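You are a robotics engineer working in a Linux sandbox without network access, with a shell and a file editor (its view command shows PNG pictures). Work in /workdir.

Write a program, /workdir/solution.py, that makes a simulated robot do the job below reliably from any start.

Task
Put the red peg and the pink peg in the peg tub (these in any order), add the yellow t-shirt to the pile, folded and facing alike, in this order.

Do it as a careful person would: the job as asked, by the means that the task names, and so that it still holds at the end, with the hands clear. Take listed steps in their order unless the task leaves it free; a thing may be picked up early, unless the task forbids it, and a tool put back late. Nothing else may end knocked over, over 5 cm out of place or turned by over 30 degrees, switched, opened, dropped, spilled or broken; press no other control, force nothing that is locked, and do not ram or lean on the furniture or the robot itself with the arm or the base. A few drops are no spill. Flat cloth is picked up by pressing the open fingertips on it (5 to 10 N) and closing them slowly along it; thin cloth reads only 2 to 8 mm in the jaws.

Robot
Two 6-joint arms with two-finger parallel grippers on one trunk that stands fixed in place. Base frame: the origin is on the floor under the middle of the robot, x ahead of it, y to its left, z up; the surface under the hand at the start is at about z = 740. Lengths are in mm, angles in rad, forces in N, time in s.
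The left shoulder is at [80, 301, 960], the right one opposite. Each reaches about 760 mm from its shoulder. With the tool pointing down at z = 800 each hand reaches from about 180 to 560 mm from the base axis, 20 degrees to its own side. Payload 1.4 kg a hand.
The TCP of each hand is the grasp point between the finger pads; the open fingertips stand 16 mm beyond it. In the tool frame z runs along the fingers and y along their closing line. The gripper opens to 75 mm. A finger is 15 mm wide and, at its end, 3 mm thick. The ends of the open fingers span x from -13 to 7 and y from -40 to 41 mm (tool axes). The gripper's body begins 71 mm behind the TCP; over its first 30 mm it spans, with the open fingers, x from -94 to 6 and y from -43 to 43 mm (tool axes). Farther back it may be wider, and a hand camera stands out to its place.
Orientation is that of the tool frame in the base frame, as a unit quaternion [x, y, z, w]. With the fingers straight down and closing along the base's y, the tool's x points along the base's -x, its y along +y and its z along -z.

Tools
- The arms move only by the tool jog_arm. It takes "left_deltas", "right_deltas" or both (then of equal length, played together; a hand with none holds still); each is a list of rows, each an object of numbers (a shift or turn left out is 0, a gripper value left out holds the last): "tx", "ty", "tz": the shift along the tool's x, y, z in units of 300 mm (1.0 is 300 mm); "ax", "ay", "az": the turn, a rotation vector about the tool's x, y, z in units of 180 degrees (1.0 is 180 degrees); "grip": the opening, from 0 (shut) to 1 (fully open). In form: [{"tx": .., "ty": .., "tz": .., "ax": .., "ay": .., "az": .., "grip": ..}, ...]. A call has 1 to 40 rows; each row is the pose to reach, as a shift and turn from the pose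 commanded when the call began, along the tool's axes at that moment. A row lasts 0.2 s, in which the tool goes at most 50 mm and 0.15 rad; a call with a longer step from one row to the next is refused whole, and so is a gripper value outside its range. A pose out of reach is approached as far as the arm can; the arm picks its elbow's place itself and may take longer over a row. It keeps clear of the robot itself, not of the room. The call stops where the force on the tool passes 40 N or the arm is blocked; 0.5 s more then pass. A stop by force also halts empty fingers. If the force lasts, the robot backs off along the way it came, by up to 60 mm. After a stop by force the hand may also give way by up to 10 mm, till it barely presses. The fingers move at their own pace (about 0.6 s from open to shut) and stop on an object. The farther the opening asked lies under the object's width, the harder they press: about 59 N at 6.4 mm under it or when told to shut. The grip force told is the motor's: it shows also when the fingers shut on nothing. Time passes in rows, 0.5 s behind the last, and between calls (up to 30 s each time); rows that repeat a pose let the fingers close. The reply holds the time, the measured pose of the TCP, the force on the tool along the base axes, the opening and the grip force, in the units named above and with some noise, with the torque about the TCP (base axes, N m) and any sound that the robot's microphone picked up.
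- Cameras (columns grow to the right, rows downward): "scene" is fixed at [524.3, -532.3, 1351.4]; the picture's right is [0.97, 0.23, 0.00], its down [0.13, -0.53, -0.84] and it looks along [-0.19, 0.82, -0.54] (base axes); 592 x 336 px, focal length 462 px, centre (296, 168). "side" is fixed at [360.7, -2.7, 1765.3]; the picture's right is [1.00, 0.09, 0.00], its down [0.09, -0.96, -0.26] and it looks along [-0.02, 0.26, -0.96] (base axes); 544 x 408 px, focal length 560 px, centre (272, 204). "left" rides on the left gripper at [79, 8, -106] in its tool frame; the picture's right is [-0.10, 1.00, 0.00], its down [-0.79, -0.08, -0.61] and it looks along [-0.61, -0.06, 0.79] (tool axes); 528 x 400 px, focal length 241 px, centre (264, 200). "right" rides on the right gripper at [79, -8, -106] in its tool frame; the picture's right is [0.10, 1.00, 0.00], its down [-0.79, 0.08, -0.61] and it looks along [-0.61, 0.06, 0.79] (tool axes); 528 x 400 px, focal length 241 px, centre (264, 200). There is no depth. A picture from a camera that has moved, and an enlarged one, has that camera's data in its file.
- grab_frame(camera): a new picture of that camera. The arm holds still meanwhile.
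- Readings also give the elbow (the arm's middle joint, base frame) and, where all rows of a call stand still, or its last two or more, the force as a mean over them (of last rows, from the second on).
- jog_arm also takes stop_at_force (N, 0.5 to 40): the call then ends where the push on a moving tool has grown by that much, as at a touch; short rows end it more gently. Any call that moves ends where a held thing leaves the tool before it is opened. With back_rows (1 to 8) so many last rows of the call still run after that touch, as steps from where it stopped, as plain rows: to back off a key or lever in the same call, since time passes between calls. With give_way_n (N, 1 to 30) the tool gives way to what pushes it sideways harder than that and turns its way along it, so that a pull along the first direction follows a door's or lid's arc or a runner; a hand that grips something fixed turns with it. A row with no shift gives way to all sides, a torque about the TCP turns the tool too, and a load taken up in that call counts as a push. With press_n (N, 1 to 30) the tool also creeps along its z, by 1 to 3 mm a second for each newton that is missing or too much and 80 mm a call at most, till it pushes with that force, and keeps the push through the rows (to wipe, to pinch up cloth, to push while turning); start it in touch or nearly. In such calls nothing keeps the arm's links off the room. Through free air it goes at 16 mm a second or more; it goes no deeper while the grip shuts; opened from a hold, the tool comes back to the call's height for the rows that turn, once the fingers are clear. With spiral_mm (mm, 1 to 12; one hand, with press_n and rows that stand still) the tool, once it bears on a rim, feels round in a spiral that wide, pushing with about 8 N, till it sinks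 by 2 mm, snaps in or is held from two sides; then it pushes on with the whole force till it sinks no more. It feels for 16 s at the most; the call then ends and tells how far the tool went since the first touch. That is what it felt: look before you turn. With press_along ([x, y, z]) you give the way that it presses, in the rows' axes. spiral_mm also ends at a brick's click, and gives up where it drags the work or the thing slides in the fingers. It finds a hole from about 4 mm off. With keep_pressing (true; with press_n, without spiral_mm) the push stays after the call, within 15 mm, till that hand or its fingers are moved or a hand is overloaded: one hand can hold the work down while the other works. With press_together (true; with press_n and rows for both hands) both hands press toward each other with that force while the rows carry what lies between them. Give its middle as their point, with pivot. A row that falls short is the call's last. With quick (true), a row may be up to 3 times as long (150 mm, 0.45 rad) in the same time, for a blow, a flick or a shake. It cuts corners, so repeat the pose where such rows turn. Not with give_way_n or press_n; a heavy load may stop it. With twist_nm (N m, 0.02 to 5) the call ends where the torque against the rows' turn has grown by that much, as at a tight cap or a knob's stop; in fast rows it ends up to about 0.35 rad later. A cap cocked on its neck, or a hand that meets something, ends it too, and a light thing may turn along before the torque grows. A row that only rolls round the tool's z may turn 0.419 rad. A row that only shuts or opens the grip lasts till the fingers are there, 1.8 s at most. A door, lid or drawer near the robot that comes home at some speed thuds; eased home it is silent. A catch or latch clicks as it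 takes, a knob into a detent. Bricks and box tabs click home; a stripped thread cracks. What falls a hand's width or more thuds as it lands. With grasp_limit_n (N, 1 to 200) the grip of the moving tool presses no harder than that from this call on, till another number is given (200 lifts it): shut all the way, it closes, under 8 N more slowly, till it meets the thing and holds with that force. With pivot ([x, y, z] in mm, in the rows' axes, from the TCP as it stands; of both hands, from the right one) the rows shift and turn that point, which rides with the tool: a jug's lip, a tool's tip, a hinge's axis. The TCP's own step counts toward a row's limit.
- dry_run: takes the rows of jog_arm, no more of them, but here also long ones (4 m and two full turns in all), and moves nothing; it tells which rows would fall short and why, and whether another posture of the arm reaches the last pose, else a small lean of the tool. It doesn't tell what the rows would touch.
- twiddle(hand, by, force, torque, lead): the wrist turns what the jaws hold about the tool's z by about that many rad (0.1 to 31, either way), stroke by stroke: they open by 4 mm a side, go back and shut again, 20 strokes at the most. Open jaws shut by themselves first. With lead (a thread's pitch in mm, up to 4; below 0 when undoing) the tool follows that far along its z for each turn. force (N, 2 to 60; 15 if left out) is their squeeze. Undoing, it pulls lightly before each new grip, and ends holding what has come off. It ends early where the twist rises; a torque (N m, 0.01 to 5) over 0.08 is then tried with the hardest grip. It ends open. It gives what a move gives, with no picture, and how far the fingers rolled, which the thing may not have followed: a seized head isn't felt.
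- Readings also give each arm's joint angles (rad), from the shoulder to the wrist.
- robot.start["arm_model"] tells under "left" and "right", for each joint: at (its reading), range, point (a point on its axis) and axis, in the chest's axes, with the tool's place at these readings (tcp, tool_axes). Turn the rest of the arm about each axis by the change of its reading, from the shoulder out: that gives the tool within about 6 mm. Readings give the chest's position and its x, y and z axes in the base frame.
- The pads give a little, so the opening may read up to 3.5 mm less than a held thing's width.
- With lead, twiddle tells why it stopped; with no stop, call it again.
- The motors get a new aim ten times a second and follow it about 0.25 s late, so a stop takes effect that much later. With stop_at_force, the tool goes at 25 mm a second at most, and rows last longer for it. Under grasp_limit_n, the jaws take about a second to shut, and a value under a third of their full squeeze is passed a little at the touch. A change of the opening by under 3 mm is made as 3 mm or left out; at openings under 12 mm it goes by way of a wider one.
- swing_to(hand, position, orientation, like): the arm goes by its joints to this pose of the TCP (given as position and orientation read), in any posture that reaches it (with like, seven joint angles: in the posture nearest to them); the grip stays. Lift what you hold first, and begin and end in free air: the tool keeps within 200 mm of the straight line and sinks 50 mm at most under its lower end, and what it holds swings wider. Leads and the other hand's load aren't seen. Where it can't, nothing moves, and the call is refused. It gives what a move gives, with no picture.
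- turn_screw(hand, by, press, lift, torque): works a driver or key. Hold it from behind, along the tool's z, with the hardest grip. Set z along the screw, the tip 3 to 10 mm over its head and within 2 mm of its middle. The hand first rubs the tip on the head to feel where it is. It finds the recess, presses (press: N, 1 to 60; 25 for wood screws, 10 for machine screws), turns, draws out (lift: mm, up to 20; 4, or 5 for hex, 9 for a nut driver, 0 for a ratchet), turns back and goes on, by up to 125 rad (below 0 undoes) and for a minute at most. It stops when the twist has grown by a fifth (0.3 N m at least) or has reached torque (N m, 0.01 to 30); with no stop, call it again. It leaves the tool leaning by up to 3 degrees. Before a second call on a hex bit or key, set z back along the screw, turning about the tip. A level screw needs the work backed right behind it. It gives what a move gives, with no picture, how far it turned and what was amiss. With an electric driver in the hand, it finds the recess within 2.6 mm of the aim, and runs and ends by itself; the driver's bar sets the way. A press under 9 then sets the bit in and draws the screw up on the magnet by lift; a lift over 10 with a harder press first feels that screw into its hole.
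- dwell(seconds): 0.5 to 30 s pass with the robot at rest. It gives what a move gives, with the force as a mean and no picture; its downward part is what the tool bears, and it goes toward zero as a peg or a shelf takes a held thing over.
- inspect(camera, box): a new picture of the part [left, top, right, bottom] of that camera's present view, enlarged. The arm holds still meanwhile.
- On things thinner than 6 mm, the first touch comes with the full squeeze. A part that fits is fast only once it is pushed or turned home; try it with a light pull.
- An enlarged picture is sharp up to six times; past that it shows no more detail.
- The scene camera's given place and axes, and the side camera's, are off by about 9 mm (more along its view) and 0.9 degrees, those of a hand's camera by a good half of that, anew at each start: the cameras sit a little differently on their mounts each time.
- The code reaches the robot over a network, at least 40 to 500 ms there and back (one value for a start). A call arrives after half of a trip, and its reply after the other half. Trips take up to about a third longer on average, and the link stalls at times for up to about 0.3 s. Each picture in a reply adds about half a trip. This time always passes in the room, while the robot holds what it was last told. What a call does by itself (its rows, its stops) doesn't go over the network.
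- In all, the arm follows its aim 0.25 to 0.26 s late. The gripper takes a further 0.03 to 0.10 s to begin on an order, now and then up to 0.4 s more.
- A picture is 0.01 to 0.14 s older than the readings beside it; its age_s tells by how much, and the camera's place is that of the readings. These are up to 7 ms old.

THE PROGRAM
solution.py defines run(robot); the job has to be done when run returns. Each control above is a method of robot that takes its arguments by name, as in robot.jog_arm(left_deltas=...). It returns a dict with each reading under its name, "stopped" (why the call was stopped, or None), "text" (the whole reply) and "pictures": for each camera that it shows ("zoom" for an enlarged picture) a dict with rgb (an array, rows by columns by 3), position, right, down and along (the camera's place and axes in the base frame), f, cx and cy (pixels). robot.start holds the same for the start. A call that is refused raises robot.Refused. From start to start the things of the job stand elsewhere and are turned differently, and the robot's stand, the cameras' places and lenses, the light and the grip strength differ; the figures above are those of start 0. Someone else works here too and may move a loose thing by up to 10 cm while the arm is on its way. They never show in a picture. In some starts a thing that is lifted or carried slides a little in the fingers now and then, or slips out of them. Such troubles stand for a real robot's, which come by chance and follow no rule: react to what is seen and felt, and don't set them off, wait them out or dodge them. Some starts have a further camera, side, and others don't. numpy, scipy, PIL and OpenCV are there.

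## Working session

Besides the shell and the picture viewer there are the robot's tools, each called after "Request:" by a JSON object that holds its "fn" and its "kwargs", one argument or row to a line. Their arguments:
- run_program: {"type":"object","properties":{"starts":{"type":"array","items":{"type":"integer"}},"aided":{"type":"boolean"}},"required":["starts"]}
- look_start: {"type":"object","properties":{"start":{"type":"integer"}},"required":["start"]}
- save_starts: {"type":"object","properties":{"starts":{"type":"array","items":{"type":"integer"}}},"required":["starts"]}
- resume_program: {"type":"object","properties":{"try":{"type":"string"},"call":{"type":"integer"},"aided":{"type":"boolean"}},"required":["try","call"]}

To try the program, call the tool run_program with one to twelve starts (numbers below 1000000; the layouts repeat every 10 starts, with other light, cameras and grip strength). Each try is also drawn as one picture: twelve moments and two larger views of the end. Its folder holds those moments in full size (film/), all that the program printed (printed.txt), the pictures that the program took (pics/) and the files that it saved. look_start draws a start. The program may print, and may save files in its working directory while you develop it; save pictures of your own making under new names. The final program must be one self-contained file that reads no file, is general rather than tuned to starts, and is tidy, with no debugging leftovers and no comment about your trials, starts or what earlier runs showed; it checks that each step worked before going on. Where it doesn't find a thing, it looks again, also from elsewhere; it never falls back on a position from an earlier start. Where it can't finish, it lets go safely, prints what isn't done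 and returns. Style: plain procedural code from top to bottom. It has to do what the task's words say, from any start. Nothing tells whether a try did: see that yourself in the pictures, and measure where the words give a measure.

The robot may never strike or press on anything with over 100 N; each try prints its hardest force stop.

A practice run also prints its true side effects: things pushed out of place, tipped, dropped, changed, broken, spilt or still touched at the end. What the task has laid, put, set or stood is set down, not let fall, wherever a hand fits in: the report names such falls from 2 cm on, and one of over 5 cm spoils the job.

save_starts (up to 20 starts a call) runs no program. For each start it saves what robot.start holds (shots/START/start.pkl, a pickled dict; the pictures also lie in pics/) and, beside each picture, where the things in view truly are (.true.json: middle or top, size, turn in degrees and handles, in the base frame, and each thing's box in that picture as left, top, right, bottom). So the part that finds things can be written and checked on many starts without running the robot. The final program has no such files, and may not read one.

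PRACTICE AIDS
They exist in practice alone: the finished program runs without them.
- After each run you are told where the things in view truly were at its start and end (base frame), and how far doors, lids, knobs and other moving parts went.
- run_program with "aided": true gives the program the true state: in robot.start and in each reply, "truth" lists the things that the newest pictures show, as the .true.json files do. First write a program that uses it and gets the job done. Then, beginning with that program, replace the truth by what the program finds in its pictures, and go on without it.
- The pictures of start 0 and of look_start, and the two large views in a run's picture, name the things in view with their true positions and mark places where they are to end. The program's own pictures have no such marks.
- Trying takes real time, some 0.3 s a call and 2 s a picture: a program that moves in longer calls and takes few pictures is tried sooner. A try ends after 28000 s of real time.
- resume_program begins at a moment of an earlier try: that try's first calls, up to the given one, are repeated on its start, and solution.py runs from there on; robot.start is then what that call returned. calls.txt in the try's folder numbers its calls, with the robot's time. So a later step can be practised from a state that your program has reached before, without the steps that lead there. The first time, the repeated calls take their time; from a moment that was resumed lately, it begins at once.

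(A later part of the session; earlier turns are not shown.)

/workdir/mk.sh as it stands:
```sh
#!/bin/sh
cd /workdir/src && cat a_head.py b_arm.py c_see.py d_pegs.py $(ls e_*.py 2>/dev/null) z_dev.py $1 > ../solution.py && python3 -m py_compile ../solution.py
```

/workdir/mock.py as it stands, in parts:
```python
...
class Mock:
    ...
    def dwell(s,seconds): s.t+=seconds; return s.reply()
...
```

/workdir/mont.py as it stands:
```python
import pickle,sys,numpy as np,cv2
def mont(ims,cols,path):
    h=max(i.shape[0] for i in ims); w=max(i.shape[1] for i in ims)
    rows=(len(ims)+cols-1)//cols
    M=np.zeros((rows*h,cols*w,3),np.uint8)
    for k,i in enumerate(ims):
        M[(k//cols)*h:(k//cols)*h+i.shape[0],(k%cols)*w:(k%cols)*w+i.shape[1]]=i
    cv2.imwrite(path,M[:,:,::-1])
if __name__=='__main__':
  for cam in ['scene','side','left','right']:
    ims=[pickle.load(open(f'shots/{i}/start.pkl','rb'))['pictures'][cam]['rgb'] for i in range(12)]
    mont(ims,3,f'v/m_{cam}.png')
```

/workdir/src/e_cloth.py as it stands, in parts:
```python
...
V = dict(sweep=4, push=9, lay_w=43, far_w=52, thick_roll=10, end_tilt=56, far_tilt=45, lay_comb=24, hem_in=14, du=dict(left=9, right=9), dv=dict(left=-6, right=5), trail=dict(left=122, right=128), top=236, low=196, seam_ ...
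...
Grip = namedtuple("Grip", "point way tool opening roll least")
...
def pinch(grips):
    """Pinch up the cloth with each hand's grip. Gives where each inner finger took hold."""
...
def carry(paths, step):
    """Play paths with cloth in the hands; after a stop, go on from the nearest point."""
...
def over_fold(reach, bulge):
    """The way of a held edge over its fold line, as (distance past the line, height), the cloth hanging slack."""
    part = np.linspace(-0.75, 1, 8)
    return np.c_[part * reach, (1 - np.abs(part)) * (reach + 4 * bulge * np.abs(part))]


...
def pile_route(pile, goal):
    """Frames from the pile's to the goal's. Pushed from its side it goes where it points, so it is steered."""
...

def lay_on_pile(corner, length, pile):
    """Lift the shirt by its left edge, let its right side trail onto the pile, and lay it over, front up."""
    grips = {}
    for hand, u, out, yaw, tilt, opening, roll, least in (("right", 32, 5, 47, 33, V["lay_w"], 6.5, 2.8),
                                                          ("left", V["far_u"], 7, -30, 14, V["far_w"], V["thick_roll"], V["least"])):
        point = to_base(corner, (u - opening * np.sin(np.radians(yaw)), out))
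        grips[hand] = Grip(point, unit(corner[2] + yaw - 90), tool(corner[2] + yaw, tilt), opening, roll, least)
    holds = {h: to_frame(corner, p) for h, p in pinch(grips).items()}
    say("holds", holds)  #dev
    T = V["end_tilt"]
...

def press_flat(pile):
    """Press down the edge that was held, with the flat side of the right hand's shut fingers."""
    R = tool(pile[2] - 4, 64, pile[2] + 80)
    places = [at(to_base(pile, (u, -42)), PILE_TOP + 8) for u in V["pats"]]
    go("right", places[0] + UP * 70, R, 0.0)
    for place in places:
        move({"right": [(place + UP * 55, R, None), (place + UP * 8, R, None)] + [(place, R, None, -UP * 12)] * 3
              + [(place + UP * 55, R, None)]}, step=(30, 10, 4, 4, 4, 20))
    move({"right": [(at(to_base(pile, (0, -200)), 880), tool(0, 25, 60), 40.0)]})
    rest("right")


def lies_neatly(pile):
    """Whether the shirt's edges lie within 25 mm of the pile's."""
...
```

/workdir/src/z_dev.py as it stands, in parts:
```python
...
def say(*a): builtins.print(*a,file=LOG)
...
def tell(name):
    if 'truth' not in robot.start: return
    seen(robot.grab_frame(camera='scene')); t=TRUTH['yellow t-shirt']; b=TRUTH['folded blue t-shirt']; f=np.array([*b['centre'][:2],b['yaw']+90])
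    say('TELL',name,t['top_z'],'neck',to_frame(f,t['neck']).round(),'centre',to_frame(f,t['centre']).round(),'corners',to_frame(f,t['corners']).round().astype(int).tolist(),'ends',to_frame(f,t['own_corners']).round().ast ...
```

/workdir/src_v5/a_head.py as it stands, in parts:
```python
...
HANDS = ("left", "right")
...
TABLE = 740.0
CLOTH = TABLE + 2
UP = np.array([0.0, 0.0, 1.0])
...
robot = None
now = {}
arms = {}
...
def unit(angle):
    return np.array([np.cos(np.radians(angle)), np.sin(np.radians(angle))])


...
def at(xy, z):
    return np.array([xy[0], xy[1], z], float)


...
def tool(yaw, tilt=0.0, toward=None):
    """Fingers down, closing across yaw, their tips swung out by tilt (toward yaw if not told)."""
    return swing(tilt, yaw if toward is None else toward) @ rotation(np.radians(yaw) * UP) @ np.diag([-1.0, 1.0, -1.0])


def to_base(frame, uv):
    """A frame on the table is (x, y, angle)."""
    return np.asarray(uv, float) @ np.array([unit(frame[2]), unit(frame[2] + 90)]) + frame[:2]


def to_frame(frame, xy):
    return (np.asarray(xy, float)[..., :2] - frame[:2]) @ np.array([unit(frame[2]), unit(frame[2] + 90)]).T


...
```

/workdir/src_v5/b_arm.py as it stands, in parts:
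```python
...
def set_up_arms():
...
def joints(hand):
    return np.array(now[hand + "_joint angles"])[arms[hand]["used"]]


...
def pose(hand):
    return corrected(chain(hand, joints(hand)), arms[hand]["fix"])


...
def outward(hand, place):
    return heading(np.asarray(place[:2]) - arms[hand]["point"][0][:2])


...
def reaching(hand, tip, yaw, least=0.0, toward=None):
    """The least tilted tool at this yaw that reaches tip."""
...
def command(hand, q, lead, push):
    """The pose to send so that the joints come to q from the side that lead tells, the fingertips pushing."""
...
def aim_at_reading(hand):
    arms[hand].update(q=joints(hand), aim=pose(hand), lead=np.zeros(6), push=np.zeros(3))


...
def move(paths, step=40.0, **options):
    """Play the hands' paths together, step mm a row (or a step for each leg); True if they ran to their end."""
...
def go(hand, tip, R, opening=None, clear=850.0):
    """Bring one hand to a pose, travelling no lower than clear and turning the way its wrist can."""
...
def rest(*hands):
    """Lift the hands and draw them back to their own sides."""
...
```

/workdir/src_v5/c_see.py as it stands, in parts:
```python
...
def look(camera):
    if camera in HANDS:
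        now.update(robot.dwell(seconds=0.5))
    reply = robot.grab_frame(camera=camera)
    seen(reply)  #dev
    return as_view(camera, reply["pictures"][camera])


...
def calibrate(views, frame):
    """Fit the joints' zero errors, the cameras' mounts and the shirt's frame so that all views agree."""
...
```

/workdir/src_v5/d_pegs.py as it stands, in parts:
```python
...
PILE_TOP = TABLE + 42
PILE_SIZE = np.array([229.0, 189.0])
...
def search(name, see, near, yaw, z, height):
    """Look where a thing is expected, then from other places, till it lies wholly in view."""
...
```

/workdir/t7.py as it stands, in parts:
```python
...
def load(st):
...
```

```bash
cd /workdir; cat rr.py; python3 rr.py 4 1.5 -165,165,-160,160,797 032 placed
```

```text
import sys,glob,pickle,cv2,numpy as np,re
from mont import mont
# rr.py cols mm_per_px x0,x1,y0,y1,z run marker...   (marker: text of a log line; takes the view just before it; '$' = last view)
def rect(v,box,res):
    x0,x1,y0,y1,z=box; X,Y=np.meshgrid(np.arange(x1,x0,-res),np.arange(y1,y0,-res),indexing='ij')
    d=(np.dstack([X,Y,X*0+z])-v['place'])@v['axes']; p=d[...,:2]/np.maximum(d[...,2:],1e-3)*v['f']+v['centre']-.5
    im=cv2.remap(v['rgb'],np.clip(p,-9,9000).astype('f4'),None,cv2.INTER_CUBIC)
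    g=200/max(1,np.percentile(im.max(2),90)); im=np.clip(im*g,0,255).astype('u1')
    for x in range(int(x0//50+1)*50,int(x1),50):
        for y in range(int(y0//50+1)*50,int(y1),50): cv2.circle(im,(int((y1-y)/res),int((x1-x)/res)),1,(0,0,255) if y else (255,0,0),-1)
    return im
def views(d,marker):
    last=None; out=[]
    for l in open(d+'/log.txt'):
        m=re.match(r'\s+(view\d+_(left|right))',l)
        if m: last=m.group(1)
        elif last and l.startswith(marker): out.append(last)
    return [last] if marker=='$' else out
if __name__=='__main__':
    cols=int(sys.argv[1]); res=float(sys.argv[2]); box=eval(sys.argv[3]); ims=[]
    for m in sys.argv[5:]:
        for d in sorted(sum((glob.glob(f'runs/{r}*') for r in sys.argv[4].split(',')),[])):
            for n in views(d,m):
                v=pickle.load(open(f'{d}/{n}.pkl','rb')); b=box
                if box[0]<0:
                    p=[float(a) for a in re.search(r'^pile \[(.*)\]',open(d+'/log.txt').read(),re.M).group(1).split()]; b=(p[0]+box[0],p[0]+box[1],p[1]+box[2],p[1]+box[3],box[4])
                im=rect(v,b,res)
                if box[0]<0:
                    c,s=np.cos(np.radians(p[2])),np.sin(np.radians(p[2])); q=np.array([(-114,-94),(114,-94),(114,94),(-114,94)])@[[c,s],[-s,c]]+p[:2]
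                    cv2.polylines(im,[np.c_[(b[3]-q[:,1])/res,(b[1]-q[:,0])/res].astype('i4')],True,(255,0,255),1)
                cv2.putText(im,d[5:].replace('_start',' s')+' '+n[4:7],(4,14),0,.5,(255,255,255)); ims.append(im)
    mont(ims,cols,'v/p.png'); print(len(ims))
12
```

View /workdir/v/p.png

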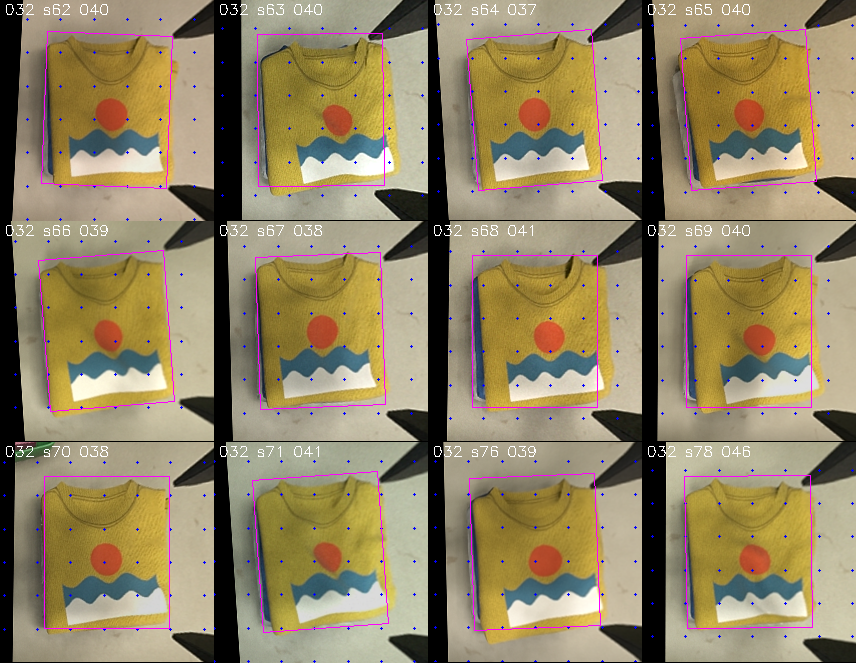

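```bash
cd /workdir; for d in runs/027_* runs/031_* runs/032_*; do echo "$d $(grep -cE '^(red|pink) peg' $d/log.txt) tubs $(grep -c '^tub' $d/log.txt) flats $(grep -c '^flat' $d/log.txt) moved $(grep -c '^moved' $d/log.txt) $(grep -E '^  [a-z_]+:[0-9]+ t=' $d/log.txt | grep -vE 'w[0-9.]+ $' | sed -E 's/^  ([a-z_]+):.* w[0-9.]+ /\1 /' | cut -c1-90 | tr '\n' ';') $(grep -h '    >' $d/log.txt | sed 's/[0-9.-]\+/#/g' | cut -c1-70 | sort | uniq -c | sort -rn | head -4 | tr '\n' ';' | tr -s ' ')"; done | cut -c1-420
```

```text
runs/027_start40 2 tubs 2 flats 2 moved 2  
runs/027_start41 2 tubs 2 flats 2 moved 2  
runs/027_start42 2 tubs 2 flats 2 moved 2  
runs/027_start43 2 tubs 2 flats 3 moved 2  
runs/027_start44 2 tubs 2 flats 2 moved 2  
runs/027_start45 2 tubs 2 flats 2 moved 2  
runs/027_start46 2 tubs 2 flats 4 moved 2  
runs/027_start47 2 tubs 2 flats 2 moved 2  
runs/027_start48 2 tubs 2 flats 2 moved 2  
runs/027_start49 2 tubs 2 flats 2 moved 2  
runs/031_start50 2 tubs 2 flats 2 moved 2  
runs/031_start51 2 tubs 2 flats 2 moved 2  
runs/031_start52 2 tubs 2 flats 2 moved 2  
runs/031_start53 2 tubs 2 flats 3 moved 2 drag_by_side stopped in row 6 (left hand): the held thing left the tool; the commanded pos; 
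runs/031_start54 2 tubs 2 flats 2 moved 2  
runs/031_start55 2 tubs 2 flats 2 moved 2  
runs/031_start56 2 tubs 2 flats 2 moved 2  
runs/031_start57 2 tubs 2 flats 2 moved 2  
runs/031_start58 2 tubs 2 flats 2 moved 2  
runs/031_start59 2 tubs 2 flats 2 moved 2  
runs/031_start60 2 tubs 2 flats 2 moved 2  
runs/031_start61 2 tubs 2 flats 2 moved 2  
runs/032_start62 2 tubs 2 flats 2 moved 2  
runs/032_start63 2 tubs 2 flats 2 moved 2  
runs/032_start64 2 tubs 2 flats 2 moved 2  
runs/032_start65 2 tubs 2 flats 2 moved 2  
runs/032_start66 2 tubs 2 flats 2 moved 2  
runs/032_start67 2 tubs 2 flats 2 moved 2  
runs/032_start68 2 tubs 2 flats 2 moved 2  
runs/032_start69 2 tubs 2 flats 3 moved 2 drag_by_side stopped in row 6 (left hand): the held thing left the tool; the commanded pos; 
runs/032_start70 2 tubs 2 flats 2 moved 2  
runs/032_start71 2 tubs 2 flats 2 moved 2  
runs/032_start76 2 tubs 2 flats 2 moved 2  
runs/032_start78 2 tubs 4 flats 2 moved 2  
```

```bash
cd /workdir; cat src/x9.py; ls runs/032_start70 | head -20; tail -30 runs/032_start70/calls.txt | cut -c1-160; tail -45 runs/032_start70/log.txt | cut -c1-200
```

```text
import glob
def state(run):
    set_up_arms()
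    d=f'/workdir/runs/{run}'; import re
    log=open(d+'/log.txt').read()
    vs=[pickle.load(open(f,'rb')) for f in sorted(glob.glob(d+'/view*.pkl'))]
    vs=[dict(v,**v['raw']) for v in vs]; k=len(re.findall(r'view\d+_',log[:log.index('calibration')]))
    frame=np.array([float(a) for a in re.search(r'^calibration \[.*?\] \[(.*?)\]',log,re.M).group(1).split()])
    calibrate({'left':vs[k-10:k-5],'right':vs[k-5:k]},frame)
    for h in HANDS:
        aim_at_reading(h); arms[h]['sent']=command(h,joints(h),np.zeros(6),np.zeros(3)); arms[h]['opening']=float(np.clip(now[h+'_grip_width'],0,75))
    return np.array([float(a) for a in re.search(r'^pile \[(.*?)\]',log,re.M).group(1).split()])

def nudge(pile,shift,push,ahead):
    way=unit(pile[2]+heading(shift)); yaw=wrap(heading(way)+30,180)-30
    p=at(pile[:2]+way*ahead,PILE_TOP+12); R=reaching('left',p+UP*50,yaw)
    go('left',p+UP*55,R,75.0)
    move({'left':[(p+UP*20,R,None),(p+UP*6,R,None),(p,R,None,-UP*push)]},step=(12,5,3))
    q=p+at(way*np.linalg.norm(shift),0)
    move({'left':[(q,R,None,-UP*push),(q,R,None,-UP*push)]},step=4)
    move({'left':[(q+UP*50,R,None)]},step=10)
    rest('left'); tell(str(shift)); lies_neatly(pile)
def main():
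    pile=state('027_start40'); say('pile',pile)
    V['pats']=(-88,-45); press_flat(pile); tell('pressed'); lies_neatly(pile)
    nudge(pile,np.array([0,14]),3,45)
    nudge(pile,np.array([14,0]),3,40)
    nudge(pile,np.array([0,-14]),3,45)
calls.txt
film
film.png
log.txt
pics
printed.txt
solution.py
view001_scene.pkl
view002_right.pkl
view003_left.pkl
view004_side.pkl
view005_left.pkl
view006_left.pkl
view007_left.pkl
view008_left.pkl
view009_left.pkl
view010_right.pkl
view011_right.pkl
view012_right.pkl
view013_right.pkl
159 322.2 s jog_arm
160 325.4 s jog_arm
161 327.6 s jog_arm
162 330.9 s jog_arm
163 333.9 s jog_arm
164 334.1 s grab_frame
165 337.9 s jog_arm
166 341.4 s jog_arm
167 345.2 s jog_arm
168 349.1 s jog_arm
169 351.0 s jog_arm
170 354.3 s jog_arm
171 354.5 s grab_frame
172 358.1 s jog_arm
173 359.3 s dwell
174 359.5 s grab_frame
175 363.5 s jog_arm
176 367.2 s jog_arm
177 368.4 s dwell
178 368.6 s grab_frame
179 372.6 s jog_arm
180 376.7 s jog_arm
181 379.4 s jog_arm
182 385.7 s jog_arm
183 387.8 s jog_arm
184 391.5 s jog_arm
185 392.7 s dwell
186 392.9 s grab_frame
187 394.7 s jog_arm
188 394.9 s grab_frame
  view037_left
bundle [316.8 113.7  -0.4] length 222.0 edge [80. 88. 88. 88. 88. 86. 86. 86. 84.] [230. 263.]
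  rest:367 t=296.8 r=984 |l [272 361 931] e[1 1 1] F[ 0 -1  4] w74.9 
TELL bundle 787.0 neck [ 118. -229.] centre [  -0. -256.] corners [[-95, -389], [96, -388], [113, -140], [-81, -144]] ends [[96, -388], [92, -215], [33, -285], [31, -325]] 0.38
  pinch:876 t=300.4 r=989 |r [333 103 824] e[ 0 -1 -3] F[-5 -8  1] w43.4 |l [503  97 824] e[-1  0 -3] F[-12   6   0] w51.8 
  press_down:848 t=302.2 r=997 |r [332 104 759] e[-1  0 -1] F[0 1 4] w43.4 |l [503 100 757] e[ 0  4 -3] F[ 1 -1  4] w51.8 
  settle:335 t=303.1 r=1006 |l [504  97 758] e[ 1  0 -2] F[ 4  0 -4] w51.8 
  press_down:850 t=305.4 r=1031 |r [334 107 744] e[1 3 2] F[-2 -2 10] w43.4 |l [503  97 744] e[-1  0  2] F[ 7  1 11] w51.8 
  pinch:881 t=307.3 r=1064 |r [350  94 746] e[2 5 4] F[1 8 2] w3.1 |l [492  75 746] e[1 1 5] F[12 -2  3] w5.2 
holds [5.2, 3.1]
holds {'right': array([ 32.65244092, -20.99980789]), 'left': array([173.33309222, -37.77466945])}
  carry:897 t=313.7 r=1177 |r [342 378 947] e[ -1   0 -10] F[3 2 3] w2.4 |l [485 371 935] e[-4 -1 -5] F[-1  0  3] w4.9 
  carry:897 t=318.5 r=1295 |r [343 180 800] e[0 2 0] F[1 1 4] w2.4 |l [486 184 800] e[-3  1  0] F[1 1 4] w4.9 
  lay_on_pile:1184 t=322.2 r=1365 |r [349  53 875] e[5 9 5] F[ 0 -1 -5] w21.3 
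  rest:367 t=325.4 r=1410 |r [ 271 -358  930] e[1 2 0] F[-8  3 -4] w21.3 
  lay_on_pile:1182 t=327.6 r=1451 |l [485 179 799] e[-4 -5 -1] F[-15  10   1] w4.9 
  lay_on_pile:1184 t=330.9 r=1486 |l [487  53 864] e[-2  4 -6] F[ 3 -3 -3] w21.7 
  rest:367 t=333.9 r=1491 |l [269 361 931] e[-2  1  1] F[6 1 1] w21.7 
TELL laid 822.0 neck [97. 13.] centre [-15.   4.] corners [[-100, -86], [90, -80], [87, 95], [-127, 84]] ends [[80, 26], [90, -28], [27, 57], [4, 84]] 0.28
  go:351 t=337.9 r=1497 |r [323 202 851] e[-5 -2 -9] F[-6 -8  4] w0.0 
  press_flat:1195 t=341.4 r=1538 |r [326 206 854] e[-1  2  9] F[ 2  4 -3] w0.0 
  press_flat:1195 t=345.2 r=1586 |r [368 201 848] e[-2 -3  3] F[ 2  2 -5] w0.0 
  press_flat:1195 t=349.1 r=1628 |r [446 201 849] e[ 1 -3  4] F[ 2  2 -2] w0.0 
  press_flat:1197 t=351.0 r=1631 |r [417  52 885] e[2 6 5] F[-3  1 -5] w39.9 
  rest:367 t=354.3 r=1634 |r [ 274 -358  931] e[4 2 1] F[ 1  0 -3] w39.9 
TELL pressed 816.0 neck [96. 11.] centre [-16.   3.] corners [[-106, -84], [80, -93], [87, 93], [-128, 84]] ends [[80, 26], [88, -29], [27, 56], [4, 83]] 0.28
  go:351 t=358.1 r=1640 |l [ 369  297 1018] e[-1  0 -2] F[-8  2 -6] w74.9 
  view038_left
placed [ -4. -12.   4.   2.]
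  rest:367 t=363.5 r=1648 |l [271 361 931] e[0 1 1] F[7 0 2] w74.9 
  go:351 t=367.2 r=1652 |r [416  31 858] e[ 0  0 -2] F[-7 -6 -1] w39.9 
  view039_right
sideview
  rest:367 t=372.6 r=1659 |r [ 273 -358  929] e[ 3  2 -1] F[-6  2 -4] w39.9 
  go:351 t=376.7 r=1663 |l [412 116 849] e[-3 -1 -1] F[ 1 -1  3] w74.9 
  push_pile:1132 t=379.4 r=1667 |l [414 115 743] e[-2 -3  3] F[ 0 -1  9] w74.9 
  push_pile:1135 t=385.7 r=1742 |l [375 349 753] e[-2 -4 -1] F[ 7 -3 -3] w74.9 
  push_pile:1137 t=387.8 r=1748 |l [384 326 867] e[6 0 2] F[ 0 -1 -4] w74.9 
  go:351 t=391.5 r=1753 |l [ 296  424 1011] e[-1  2  1] F[ 0  0 -4] w74.9 
  view040_left
moved [376.2 446.9   0.6 219.6 183.7] [371.8 453.    2.6 231.9 192.9]
final
  rest:367 t=394.7 r=1757 |l [265 361 930] e[-5  1  0] F[1 1 3] w74.9 |r [ 273 -359  931] e[3 1 1] F[-6  2 -3] w39.9 
Done.
TELL end 816.0 neck [97. 21.] centre [-16.  15.] corners [[-108, -71], [79, -86], [88, 102], [-125, 98]] ends [[81, 35], [87, -19], [29, 66], [6, 95]] 0.28
```

```bash
cd /workdir; cp -r src src_v6; cat > src/x10.py <<'EOF'
import glob
def state(run):
    set_up_arms()
    d=f'/workdir/runs/{run}'; import re
    log=open(d+'/log.txt').read()
    vs=[pickle.load(open(f,'rb')) for f in sorted(glob.glob(d+'/view*.pkl'))]
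    vs=[dict(v,**v['raw']) for v in vs]; k=len(re.findall(r'view\d+_',log[:log.index('calibration')]))
    frame=np.array([float(a) for a in re.search(r'^calibration \[.*?\] \[(.*?)\]',log,re.M).group(1).split()])
    calibrate({'left':vs[k-10:k-5],'right':vs[k-5:k]},frame)
    for h in HANDS:
        aim_at_reading(h); arms[h]['sent']=command(h,joints(h),np.zeros(6),np.zeros(3)); arms[h]['opening']=float(np.clip(now[h+'_grip_width'],0,75))
    g=lambda n:np.array([float(a) for a in re.search('^'+n+r' \[(.*?)\]',log,re.M).group(1).split()])
    return g('pile'),g('home')
def allp(n):
    tell(n)
    say('   ',[(k,np.round(t['centre'],1).tolist(),t.get('yaw')) for k,t in TRUTH.items() if 'shirt' in k])
def push2(pile,goal,step,parts):
    s = np.sign(goal[1] - pile[1])
    def pusher(frame, gap, z, push=0.0):
        tip = at(to_base(frame, (0, -s * (PILE_SIZE[1] / 2 + gap))), z)
        yaw = np.clip(frame[2] - s * 90, outward("left", tip) - 122, outward("left", tip) + 112)
        return tip, (reaching("left", tip, yaw) if s < 0 else tool(yaw, -11)), None, -UP * push
    go("left", *pusher(pile, 34, 850)[:2], 75.0, clear=870)
    move({"left": [pusher(pile, 34, TABLE + 25), pusher(pile, 34, TABLE + 3), pusher(pile, 34, TABLE, 7)]}, step=(20, 7, 3))
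    low = np.clip(pose("left")[0][2], TABLE - 5, TABLE + 10) + 11
    allp('down')
    route=[pusher(frame, -1, low) for frame in pile_route(pile, goal)]
    move({"left": [pusher(pile, 34, low),route[0]]}, step=[6, 7]); allp('touch')
    for a,b in parts:
        move({"left": route[a:b]}, step=step); allp(f'part{b}')
    look('left')
    tip = arms["left"]["aim"][0] + at(unit(goal[2] - s * 90) * 28, 4)
    move({"left": [(tip, None, None), (at(tip, 865), reaching("left", at(tip, 865), goal[2] - s * 85), None)]}, step=(10, 30))
    allp('off')
def main():
    pile,home=state('032_start70'); say('pile',pile,home); allp('start')
    robot.dwell(seconds=4); allp('dwell')
    push2(pile,home,13,[(1,3),(3,6),(6,9),(9,11)])
EOF
./mk.sh x10.py
```

```text
(no output)
```

Request:
{"fn": "resume_program", "kwargs": {
  "try": "032_start70",
  "call": 179,
  "aided": true
}}

```text
start 70: the program ran to its end; ended at 400 s after 20 calls; force stops 0; side effects: none; picture: runs/034_start70/film.png
truly, at the start (base frame, mm): red peg middle [286.0, 262.0, 748.0], turned -32.0 degrees; peg tub middle [622.0, 402.0, 757.0], turned -75.0 degrees; pink peg middle [454.0, 266.0, 748.0], turned -16.0 degrees; yellow t-shirt middle [491.0, 50.0, 742.0], its own corners (two of the hem, then the upper outer ends) [[259.0, -117.0, 742.0], [260.0, 216.0, 742.0], [606.0, 302.0, 743.0], [606.0, -203.0, 743.0]], the middle of its top edge [694.0, 50.0, 742.0], 100% lying open; folded blue t-shirt middle [376.0, 452.0, 771.0], turned -88.0 degrees; folded white t-shirt middle [374.0, 456.0, 750.0], turned -91.0 degrees; side panel middle [285.0, -345.0, 768.0], turned -90.0 degrees; side panel middle [337.0, -345.0, 768.0], turned -90.0 degrees; green roof middle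 [425.0, -341.0, 750.0], turned -90.0 degrees
truly, at the end (base frame, mm): red peg middle [637.0, 411.0, 752.0], turned 102.0 degrees; peg tub middle [622.0, 403.0, 757.0], turned -74.0 degrees; pink peg middle [608.0, 403.0, 752.0], turned 105.0 degrees; yellow t-shirt middle [366.0, 460.0, 793.0], its own corners (two of the hem, then the upper outer ends) [[460.0, 489.0, 783.0], [471.0, 435.0, 790.0], [405.0, 515.0, 797.0], [380.0, 541.0, 794.0]], the middle of its top edge [477.0, 476.0, 787.0], 27% lying open; folded blue t-shirt middle [383.0, 447.0, 771.0], turned -85.0 degrees; folded white t-shirt middle [384.0, 445.0, 750.0], turned -87.0 degrees; side panel middle [285.0, -345.0, 768.0], turned -90.0 degrees; side panel middle [337.0, -345.0, 768.0], turned -90.0 degrees; long bench middle [295.0, -500.0, 749.0], turned -90.0 degrees; green roof middle [425.0, -341.0, 750.0], turned -90.0 degrees; long bench middle [295.0, -615.0, 749.0], turned -90.0 degrees; floor board middle [548.0, -445.0, 779.0], turned -90.0 degrees; driver seat middle [295.0, -710.0, 757.0], turned -90.0 degrees
```

```bash
cd /workdir; cut -c1-230 runs/034_start70/log.txt
```

```text
calibration [0.8 1.1 0.9 1.2 1.1 0.4 1.1 0.9 1.7 1.7 2.2 0.7] [250.5  47.   -1.1] [ 1.4 -0.8  0.5 -1.   0.2 -2.4] [-1.4 -0.3  0.2  1.9 -1.3  1.3]
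pile [415.5 246.    0.  220.  183. ] [376. 447.   1. 220. 184.]
TELL start 816.0 neck [96. 11.] centre [-16.   3.] corners [[-106, -84], [80, -93], [87, 93], [-128, 84]] ends [[80, 26], [88, -29], [27, 56], [4, 83]] 0.28
    [('yellow t-shirt', [405.0, 258.0, 793.0], None), ('folded blue t-shirt', [421.0, 255.0, 771.0], -89.0), ('folded white t-shirt', [419.0, 259.0, 750.0], -90.0)]
TELL dwell 816.0 neck [96. 11.] centre [-16.   3.] corners [[-106, -84], [80, -93], [87, 93], [-128, 84]] ends [[80, 26], [88, -29], [27, 56], [4, 83]] 0.28
    [('yellow t-shirt', [405.0, 258.0, 793.0], None), ('folded blue t-shirt', [421.0, 255.0, 771.0], -89.0), ('folded white t-shirt', [419.0, 259.0, 750.0], -90.0)]
  go:351 t=382.5 r=1123 |l [418 116 853] e[ 3 -1  3] F[0 0 4] w74.9 
  push2:1339 t=385.2 r=1126 |l [423 114 743] e[ 7 -3  3] F[ 1 -1  8] w74.9 
TELL down 816.0 neck [96. 11.] centre [-16.   3.] corners [[-106, -84], [80, -93], [87, 93], [-128, 84]] ends [[80, 26], [88, -29], [27, 56], [4, 83]] 0.28
    [('yellow t-shirt', [405.0, 258.0, 793.0], None), ('folded blue t-shirt', [421.0, 255.0, 771.0], -89.0), ('folded white t-shirt', [419.0, 259.0, 750.0], -90.0)]
  push2:1343 t=387.9 r=1132 |l [423 152 755] e[8 0 0] F[ 9 -7 -3] w74.9 
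TELL touch 816.0 neck [96. 11.] centre [-16.   3.] corners [[-106, -84], [80, -93], [87, 93], [-128, 84]] ends [[80, 26], [88, -29], [27, 56], [4, 83]] 0.28
    [('yellow t-shirt', [405.0, 258.0, 793.0], None), ('folded blue t-shirt', [421.0, 255.0, 771.0], -89.0), ('folded white t-shirt', [419.0, 259.0, 750.0], -90.0)]
  push2:1345 t=389.6 r=1167 |l [438 190 756] e[ 9 -5  2] F[-2  0  2] w74.9 
TELL part3 816.0 neck [96. 14.] centre [-16.   6.] corners [[-106, -80], [81, -92], [87, 95], [-127, 88]] ends [[80, 28], [88, -27], [28, 58], [4, 86]] 0.28
    [('yellow t-shirt', [400.0, 288.0, 793.0], None), ('folded blue t-shirt', [417.0, 286.0, 771.0], -75.0), ('folded white t-shirt', [417.0, 292.0, 750.0], -78.0)]
  push2:1345 t=391.9 r=1222 |l [435 248 756] e[12 -8  2] F[ 9 -6 -2] w74.9 
TELL part6 816.0 neck [96. 16.] centre [-16.   9.] corners [[-108, -77], [79, -90], [89, 97], [-125, 92]] ends [[80, 30], [87, -25], [28, 61], [5, 89]] 0.28
    [('yellow t-shirt', [384.0, 346.0, 793.0], None), ('folded blue t-shirt', [402.0, 343.0, 771.0], -69.0), ('folded white t-shirt', [401.0, 342.0, 750.0], -71.0)]
  push2:1345 t=394.1 r=1287 |l [408 307 757] e[10 -7  3] F[ 7 -4 -2] w74.9 
TELL part9 816.0 neck [95. 20.] centre [-17.  12.] corners [[-108, -75], [79, -86], [87, 100], [-127, 93]] ends [[79, 34], [87, -21], [26, 63], [4, 91]] 0.28
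    [('yellow t-shirt', [367.0, 413.0, 793.0], None), ('folded blue t-shirt', [386.0, 406.0, 771.0], -75.0), ('folded white t-shirt', [386.0, 407.0, 750.0], -77.0)]
  push2:1345 t=395.8 r=1329 |l [385 347 758] e[ 7 -7  4] F[ 6 -4  0] w74.9 
TELL part11 816.0 neck [96. 22.] centre [-16.  14.] corners [[-108, -73], [80, -84], [87, 102], [-127, 95]] ends [[80, 35], [88, -20], [28, 66], [4, 94]] 0.28
    [('yellow t-shirt', [365.0, 459.0, 793.0], None), ('folded blue t-shirt', [382.0, 446.0, 771.0], -85.0), ('folded white t-shirt', [384.0, 445.0, 750.0], -87.0)]
  view001_left
  push2:1348 t=400.0 r=1356 |l [385 327 869] e[7 1 4] F[-1 -2 -3] w74.9 
TELL off 816.0 neck [96. 21.] centre [-16.  14.] corners [[-109, -72], [79, -85], [88, 102], [-126, 97]] ends [[80, 35], [87, -20], [28, 66], [5, 94]] 0.27
    [('yellow t-shirt', [366.0, 460.0, 793.0], None), ('folded blue t-shirt', [383.0, 447.0, 771.0], -85.0), ('folded white t-shirt', [384.0, 445.0, 750.0], -87.0)]
```

```bash
cd /workdir; sed -i 's/push2(pile,home,13,.*/push2(pile,home,5,[(1,4),(4,7)])/; /robot.dwell(seconds=4)/d' src/x10.py; ./mk.sh x10.py
```

```text
(no output)
```

Request:
{"fn": "resume_program", "kwargs": {
  "try": "032_start70",
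  "call": 179,
  "aided": true
}}

```text
start 70: the program ran to its end; ended at 395 s after 14 calls; force stops 0; side effects: tee pile was pushed out of place; picture: runs/035_start70/film.png
truly, at the start (base frame, mm): red peg middle [286.0, 262.0, 748.0], turned -32.0 degrees; peg tub middle [622.0, 402.0, 757.0], turned -75.0 degrees; pink peg middle [454.0, 266.0, 748.0], turned -16.0 degrees; yellow t-shirt middle [491.0, 50.0, 742.0], its own corners (two of the hem, then the upper outer ends) [[259.0, -117.0, 742.0], [260.0, 216.0, 742.0], [606.0, 302.0, 743.0], [606.0, -203.0, 743.0]], the middle of its top edge [694.0, 50.0, 742.0], 100% lying open; folded blue t-shirt middle [376.0, 452.0, 771.0], turned -88.0 degrees; folded white t-shirt middle [374.0, 456.0, 750.0], turned -91.0 degrees; side panel middle [285.0, -345.0, 768.0], turned -90.0 degrees; side panel middle [337.0, -345.0, 768.0], turned -90.0 degrees; green roof middle [425.0, -341.0, 750.0], turned -90.0 degrees
truly, at the end (base frame, mm): red peg middle [637.0, 411.0, 752.0], turned 102.0 degrees; peg tub middle [622.0, 403.0, 757.0], turned -74.0 degrees; pink peg middle [608.0, 403.0, 752.0], turned 105.0 degrees; yellow t-shirt middle [379.0, 373.0, 793.0], its own corners (two of the hem, then the upper outer ends) [[461.0, 427.0, 783.0], [487.0, 378.0, 790.0], [401.0, 437.0, 797.0], [370.0, 455.0, 794.0]], the middle of its top edge [481.0, 419.0, 787.0], 28% lying open; folded blue t-shirt middle [397.0, 367.0, 771.0], turned -69.0 degrees; folded white t-shirt middle [396.0, 365.0, 750.0], turned -72.0 degrees; side panel middle [285.0, -345.0, 768.0], turned -90.0 degrees; side panel middle [337.0, -345.0, 768.0], turned -90.0 degrees; long bench middle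 [295.0, -500.0, 749.0], turned -90.0 degrees; green roof middle [425.0, -341.0, 750.0], turned -90.0 degrees; long bench middle [295.0, -615.0, 749.0], turned -90.0 degrees; floor board middle [548.0, -445.0, 779.0], turned -90.0 degrees; driver seat middle [295.0, -710.0, 757.0], turned -90.0 degrees
```

```bash
cd /workdir; grep -A1 TELL runs/035_start70/log.txt | cut -c1-170
```

```text
TELL start 816.0 neck [96. 11.] centre [-16.   3.] corners [[-106, -84], [80, -93], [87, 93], [-128, 84]] ends [[80, 26], [88, -29], [27, 56], [4, 83]] 0.28
    [('yellow t-shirt', [405.0, 258.0, 793.0], None), ('folded blue t-shirt', [421.0, 255.0, 771.0], -89.0), ('folded white t-shirt', [419.0, 259.0, 750.0], -90.0)]
--
TELL down 816.0 neck [96. 11.] centre [-16.   3.] corners [[-106, -84], [80, -93], [87, 93], [-128, 84]] ends [[80, 26], [88, -29], [27, 56], [4, 83]] 0.28
    [('yellow t-shirt', [405.0, 258.0, 793.0], None), ('folded blue t-shirt', [421.0, 255.0, 771.0], -89.0), ('folded white t-shirt', [419.0, 259.0, 750.0], -90.0)]
--
TELL touch 816.0 neck [96. 11.] centre [-16.   3.] corners [[-106, -84], [80, -93], [87, 93], [-128, 84]] ends [[80, 26], [88, -29], [27, 56], [4, 83]] 0.28
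    [('yellow t-shirt', [405.0, 258.0, 793.0], None), ('folded blue t-shirt', [421.0, 255.0, 771.0], -89.0), ('folded white t-shirt', [419.0, 259.0, 750.0], -90.0)]
--
TELL part4 816.0 neck [97. 16.] centre [-15.   9.] corners [[-107, -77], [80, -90], [89, 96], [-125, 91]] ends [[81, 30], [88, -25], [29, 61], [6, 88]] 0.28
    [('yellow t-shirt', [397.0, 311.0, 793.0], None), ('folded blue t-shirt', [414.0, 308.0, 771.0], -70.0), ('folded white t-shirt', [414.0, 308.0, 750.0], -74.0)]
--
TELL part7 816.0 neck [97. 18.] centre [-15.  12.] corners [[-106, -74], [90, -76], [90, 99], [-125, 95]] ends [[81, 33], [88, -22], [29, 64], [6, 92]] 0.28
    [('yellow t-shirt', [379.0, 373.0, 793.0], None), ('folded blue t-shirt', [397.0, 367.0, 771.0], -69.0), ('folded white t-shirt', [397.0, 365.0, 750.0], -72.0)]
--
TELL off 816.0 neck [97. 18.] centre [-15.  12.] corners [[-106, -74], [90, -76], [90, 99], [-125, 95]] ends [[81, 33], [88, -22], [29, 64], [6, 92]] 0.28
    [('yellow t-shirt', [379.0, 373.0, 793.0], None), ('folded blue t-shirt', [397.0, 367.0, 771.0], -69.0), ('folded white t-shirt', [396.0, 365.0, 750.0], -72.0)]
```

```bash
cd /workdir; sed -i 's/push2(pile,home,5,.*/push2(pile,home,30,[(1,11)])/' src/x10.py; ./mk.sh x10.py
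```

```text
(no output)
```

Request:
{"fn": "resume_program", "kwargs": {
  "try": "032_start70",
  "call": 179,
  "aided": true
}}

```text
start 70: the program ran to its end; ended at 390 s after 12 calls; force stops 0; side effects: none; picture: runs/036_start70/film.png
truly, at the start (base frame, mm): red peg middle [286.0, 262.0, 748.0], turned -32.0 degrees; peg tub middle [622.0, 402.0, 757.0], turned -75.0 degrees; pink peg middle [454.0, 266.0, 748.0], turned -16.0 degrees; yellow t-shirt middle [491.0, 50.0, 742.0], its own corners (two of the hem, then the upper outer ends) [[259.0, -117.0, 742.0], [260.0, 216.0, 742.0], [606.0, 302.0, 743.0], [606.0, -203.0, 743.0]], the middle of its top edge [694.0, 50.0, 742.0], 100% lying open; folded blue t-shirt middle [376.0, 452.0, 771.0], turned -88.0 degrees; folded white t-shirt middle [374.0, 456.0, 750.0], turned -91.0 degrees; side panel middle [285.0, -345.0, 768.0], turned -90.0 degrees; side panel middle [337.0, -345.0, 768.0], turned -90.0 degrees; green roof middle [425.0, -341.0, 750.0], turned -90.0 degrees
truly, at the end (base frame, mm): red peg middle [637.0, 411.0, 752.0], turned 102.0 degrees; peg tub middle [622.0, 403.0, 757.0], turned -74.0 degrees; pink peg middle [608.0, 403.0, 752.0], turned 105.0 degrees; yellow t-shirt middle [367.0, 459.0, 793.0], its own corners (two of the hem, then the upper outer ends) [[461.0, 485.0, 783.0], [472.0, 431.0, 790.0], [407.0, 513.0, 797.0], [382.0, 539.0, 794.0]], the middle of its top edge [478.0, 473.0, 787.0], 28% lying open; folded blue t-shirt middle [383.0, 449.0, 771.0], turned -87.0 degrees; folded white t-shirt middle [386.0, 438.0, 750.0], turned -92.0 degrees; side panel middle [285.0, -345.0, 768.0], turned -90.0 degrees; side panel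 middle [337.0, -345.0, 768.0], turned -90.0 degrees; long bench middle [295.0, -500.0, 749.0], turned -90.0 degrees; green roof middle [425.0, -341.0, 750.0], turned -90.0 degrees; long bench middle [295.0, -615.0, 749.0], turned -90.0 degrees; floor board middle [548.0, -445.0, 779.0], turned -90.0 degrees; driver seat middle [295.0, -710.0, 757.0], turned -90.0 degrees
```

```bash
cd /workdir; grep -A1 TELL runs/036_start70/log.txt | cut -c1-170 | tail -6; grep push2 runs/036_start70/log.txt
```

```text
--
TELL part11 816.0 neck [96. 20.] centre [-16.  11.] corners [[-107, -75], [81, -87], [86, 101], [-127, 92]] ends [[80, 33], [87, -22], [27, 64], [4, 91]] 0.28
    [('yellow t-shirt', [366.0, 458.0, 793.0], None), ('folded blue t-shirt', [383.0, 448.0, 771.0], -87.0), ('folded white t-shirt', [385.0, 437.0, 750.0], -91.0)]
--
TELL off 816.0 neck [96. 19.] centre [-15.  11.] corners [[-107, -75], [80, -88], [87, 100], [-126, 92]] ends [[80, 32], [88, -23], [27, 63], [4, 90]] 0.28
    [('yellow t-shirt', [367.0, 459.0, 793.0], None), ('folded blue t-shirt', [383.0, 449.0, 771.0], -87.0), ('folded white t-shirt', [386.0, 438.0, 750.0], -92.0)]
  push2:1339 t=380.1 r=22 |l [423 114 744] e[ 7 -4  4] F[-1  0  9] w74.9 
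  push2:1343 t=382.7 r=31 |l [423 153 755] e[7 1 0] F[ 9 -6 -4] w74.9 
  push2:1345 t=385.8 r=100 |l [383 347 759] e[ 6 -6  5] F[ 6 -4  2] w74.9 
  push2:1348 t=389.7 r=119 |l [387 327 870] e[8 1 5] F[-1 -2 -4] w74.9 
```

```bash
cd /workdir; grep -nE "carry|lay_on|^holds|TELL|^pile|^home|^bundle" runs/032_start68/log.txt | tail -18 | cut -c1-200; tail -42 runs/032_start68/calls.txt | head -20
```

```text
127:holds {'left': array([20.40260046, 64.63005853]), 'right': array([  22.50282575, -121.75668312])} shift -10.0
128:  carry:897 t=259.5 r=762 |l [ 285  106 1000] e[ 6 -2 -2] F[-6  2 -6] w3.0 |r [ 288  -76 1004] e[6 2 2] F[-7 -2 -6] w1.9 
131:  carry:897 t=267.0 r=836 |l [490 100 756] e[-3 -2 -1] F[-9  3  3] w3.0 |r [506 -82 754] e[-5  1 -3] F[-10  -4   2] w1.9 
136:bundle [319.8 138.1  -0.9] length 220.0 edge [94. 92. 92. 90. 90. 90. 90. 88. 86.] [226. 262.]
139:home [397. 534.  15. 221. 182.]
147:pile [431.  273.5   0.  221.  182. ]
150:bundle [320.8 137.9  -0.6] length 221.0 edge [94. 92. 92. 90. 92. 90. 90. 88. 88.] [226. 264.]
152:TELL bundle 780.0 neck [ 107. -229.] centre [  -9. -259.] corners [[-103, -398], [99, -384], [99, -142], [-101, -140]] ends [[99, -384], [69, -195], [17, -292], [23, -328]] 0.38
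158:holds [4.9, 6.5]
159:holds {'right': array([ 35.40125699, -22.98784212]), 'left': array([174.65637748, -37.72790236])}
160:  carry:897 t=333.4 r=1133 |r [365 403 937] e[  3  -2 -18] F[ -8 -15   0] w4.9 |l [504 398 936] e[-3 -2 -4] F[1 0 3] w4.9 
161:  carry:897 t=338.3 r=1265 |r [368 210 806] e[6 3 6] F[0 1 5] w4.9 |l [506 209 801] e[ 0 -2  1] F[-12   3   1] w4.9 
162:  lay_on_pile:1184 t=341.7 r=1323 |r [364  76 873] e[2 3 3] F[ 0 -3 -5] w22.0 
164:  lay_on_pile:1182 t=347.1 r=1407 |l [505 204 798] e[-2 -7 -2] F[-13   8   1] w4.6 
165:  lay_on_pile:1184 t=350.6 r=1445 |l [511  76 870] e[4 0 0] F[ 2 -1  2] w21.7 
167:TELL laid 817.0 neck [101. -10.] centre [-11. -15.] corners [[-86, -122], [94, -100], [83, 87], [-122, 68]] ends [[83, 16], [75, -60], [23, 32], [10, 74]] 0.28
174:TELL pressed 811.0 neck [100. -11.] centre [-12. -16.] corners [[-91, -124], [96, -102], [81, 86], [-124, 67]] ends [[82, 15], [73, -61], [21, 31], [9, 73]] 0.29
193:TELL end 811.0 neck [101. -10.] centre [-12. -15.] corners [[-92, -120], [97, -99], [82, 87], [-123, 69]] ends [[82, 16], [73, -59], [22, 33], [9, 74]] 0.29
159 310.4 s jog_arm
160 311.6 s dwell
161 311.8 s grab_frame
162 315.8 s jog_arm
163 315.9 s grab_frame
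164 319.6 s jog_arm
165 321.3 s jog_arm
166 322.1 s jog_arm
167 324.4 s jog_arm
168 326.5 s jog_arm
169 333.4 s jog_arm
170 338.3 s jog_arm
171 341.7 s jog_arm
172 345.0 s jog_arm
173 347.1 s jog_arm
174 350.6 s jog_arm
175 353.6 s jog_arm
176 353.7 s grab_frame
177 357.7 s jog_arm
178 361.2 s jog_arm
```

```bash
cd /workdir; python3 - <<'EOF'
s=open('src/e_cloth.py').read()
a=s.index('def lay_on_pile'); b=s.index('def press_flat')
new='''def take_bundle(corner):
    """Pinch all layers of the left edge, near the fold and near the shoulder. Gives the holds in the corner's frame."""
    grips = {}
    for hand, u, out, yaw, tilt, opening, roll, least in (("right", 32, 5, 47, 33, 43, 6.5, 2.8),
                                                          ("left", V["far_u"], 7, -30, 14, 52, 10, 4.6)):
        point = to_base(corner, (u - opening * np.sin(np.radians(yaw)), out))
        grips[hand] = Grip(point, unit(corner[2] + yaw - 90), tool(corner[2] + yaw, tilt), opening, roll, least)
    return {h: to_frame(corner, p) for h, p in pinch(grips).items()}


def lay_on_pile(corner, length, pile, holds):
    """Lift the shirt by its left edge, let its right side trail onto the pile, and lay it over, front up."""
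    say("holds", holds)  #dev
    tools = {"right": ((47, 34, 47), (40, 44, 56), (26, 60, 70), (16, 72, 74), (12, 76, 74), (8, 76, 74),
                       (4, 72, 74), (0, 68, 74), (-4, 60, 74), (-6, 56, 74)),
             "left": ((-30, 14, -30), (-30, 14, -30), (-30, 18, -30), (-30, 22, -20), (-30, 22, -15), (-28, 18, -15),
                      (-24, 10, -15), (-20, 4, -15), (-16, 0, -15), (-14, 0, -15))}
    paths = {}
    for hand, (u, v) in holds.items():
        trail = V["trail"][hand]
        route = [(-60, 184 + v), (36, 231 + v), (trail, 236 + v), (trail + 4, 196 + v)]
        route += [(PILE_SIZE[1] / 2 + V["dv"][hand] - past, max(height + 18, 16)) for past, height in over_fold(PILE_SIZE[1] + v, 24)[4:]]
        places = [at(to_base(corner, (u, v)), CLOTH + 30), at(to_base(corner, (u, v + 15)), PILE_TOP + 60)]
        places += [at(to_base(pile, (u - length / 2 + V["du"][hand], across)), PILE_TOP + height) for across, height in route]
        paths[hand] = [(p, reaching(hand, p, pile[2] + yaw, tilt, toward), None) for p, (yaw, tilt, toward) in zip(places, tools[hand])]
    carry({h: path[:6] for h, path in paths.items()}, (10, 20, 22, 22, 20, 15))
    carry({h: path[6:] for h, path in paths.items()}, (18, 20, 18, 12))


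def leave_on_pile(pile):
    """Open one hand after the other, each brushing the held edge flat as it draws out to the right."""
    onward = at(unit(pile[2] - 90), 0)
    for hand in ("right", "left"):
        tip = arms[hand]["aim"][0]
        if hand == "left":
            move({hand: [(tip, tool(pile[2] + 4, 45, pile[2] + 74), None)]})
        tip = tip + onward * V["lay_comb"]
        move({hand: [(None, None, 22.0), (None, None, None), (tip, None, None), (tip + onward * 25 + UP * 8, None, None),
                     (at(tip + onward * 110, 870), tool(0, 25, 60), None)]}, step=(40, 40, 10, 14, 40))
        rest(hand)


'''
s=s[:a]+new+s[b:]
s=s.replace('''        lay_on_pile(corner, length, pile)
''','''        lay_on_pile(corner, length, pile, take_bundle(corner))
        leave_on_pile(pile)
''')
open('src/e_cloth.py','w').write(s)
x=open('src/x10.py').read()
open('src/st.py','w').write(x[:x.index('def allp')]+'''
def held(run):
    import re
    pile,home=state(run); log=open(f'/workdir/runs/{run}/log.txt').read()
    m=re.findall(r'^bundle \\[(.*?)\\] length (\\S+)',log,re.M)[-1]; corner=np.array(m[0].split(),float); length=float(m[1])
    holds=eval(re.findall(r'^holds (\\{.*\\})',log,re.M)[-1],{'array':np.array})
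    for h in HANDS: arms[h]['opening']=0.0
    return pile,home,corner,length,holds
''')
EOF
cat src/st.py > src/x11.py; cat >> src/x11.py <<'EOF'
def main():
    pile,home,corner,length,holds=held('032_start68')
    V.update(skew=7,far_u=174,du=dict(left=11,right=6))
    lay_on_pile(corner,length,pile,holds); tell('held'); look('left'); look('right')
    onward = at(unit(pile[2] - 90), 0)
    for hand in ("right", "left"):
        tip = arms[hand]["aim"][0]
        if hand == "left":
            move({hand: [(tip, tool(pile[2] + 4, 45, pile[2] + 74), None)]}); tell('tilted')
        tip = tip + onward * V["lay_comb"]
        move({hand: [(None, None, 22.0), (None, None, None)]}); tell('opened'); look(hand)
        move({hand: [(tip, None, None)]},step=10); tell('combed'); look(hand)
        move({hand: [(tip + onward * 25 + UP * 8, None, None)]},step=14); tell('out'); look(hand)
        move({hand: [(at(tip + onward * 110, 870), tool(0, 25, 60), None)]})
        rest(hand); tell('away')
    lies_neatly(pile)
EOF
./mk.sh x11.py
```

```text
(no output)
```

Request:
{"fn": "resume_program", "kwargs": {
  "try": "032_start68",
  "call": 168,
  "aided": true
}}

```text
start 68: the program ran to its end; ended at 378 s after 42 calls; force stops 0; side effects: tee pile was pushed out of place; picture: runs/037_start68/film.png
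truly, at the start (base frame, mm): red peg middle [283.0, 376.0, 748.0], turned -16.0 degrees; peg tub middle [704.0, 443.0, 757.0], turned -6.0 degrees; pink peg middle [418.0, 365.0, 748.0], turned 5.0 degrees; yellow t-shirt middle [491.0, 150.0, 742.0], its own corners (two of the hem, then the upper outer ends) [[260.0, -17.0, 742.0], [260.0, 316.0, 742.0], [606.0, 402.0, 743.0], [606.0, -103.0, 743.0]], the middle of its top edge [694.0, 150.0, 742.0], 100% lying open; folded blue t-shirt middle [397.0, 542.0, 771.0], turned -76.0 degrees; folded white t-shirt middle [396.0, 551.0, 750.0], turned -78.0 degrees; side panel middle [285.0, -245.0, 768.0], turned -90.0 degrees; side panel middle [337.0, -245.0, 768.0], turned -90.0 degrees; green roof middle [425.0, -241.0, 750.0], turned -90.0 degrees
truly, at the end (base frame, mm): red peg middle [713.0, 455.0, 752.0], turned -34.0 degrees; peg tub middle [709.0, 446.0, 757.0], turned -7.0 degrees; pink peg middle [698.0, 443.0, 752.0], turned -27.0 degrees; yellow t-shirt middle [431.0, 254.0, 795.0], its own corners (two of the hem, then the upper outer ends) [[539.0, 284.0, 783.0], [508.0, 209.0, 799.0], [464.0, 303.0, 805.0], [460.0, 333.0, 798.0]], the middle of its top edge [541.0, 249.0, 784.0], 26% lying open; long bench middle [295.0, -400.0, 749.0], turned -90.0 degrees; side panel middle [285.0, -245.0, 768.0], turned -90.0 degrees; side panel middle [337.0, -245.0, 768.0], turned -90.0 degrees; long bench middle [295.0, -515.0, 749.0], turned -90.0 degrees; folded blue t-shirt middle [436.0, 282.0, 771.0], turned -90.0 degrees; green roof middle [425.0, -241.0, 750.0], turned -90.0 degrees; folded white t-shirt middle [434.0, 283.0, 750.0], turned -91.0 degrees; driver seat middle [295.0, -610.0, 757.0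], turned -90.0 degrees; floor board middle [548.0, -346.0, 779.0], turned -90.0 degrees; windscreen frame middle [295.0, -665.0, 768.0], turned -90.0 degrees; leaflet middle [693.0, -510.0, 873.0], turned -90.0 degrees
```

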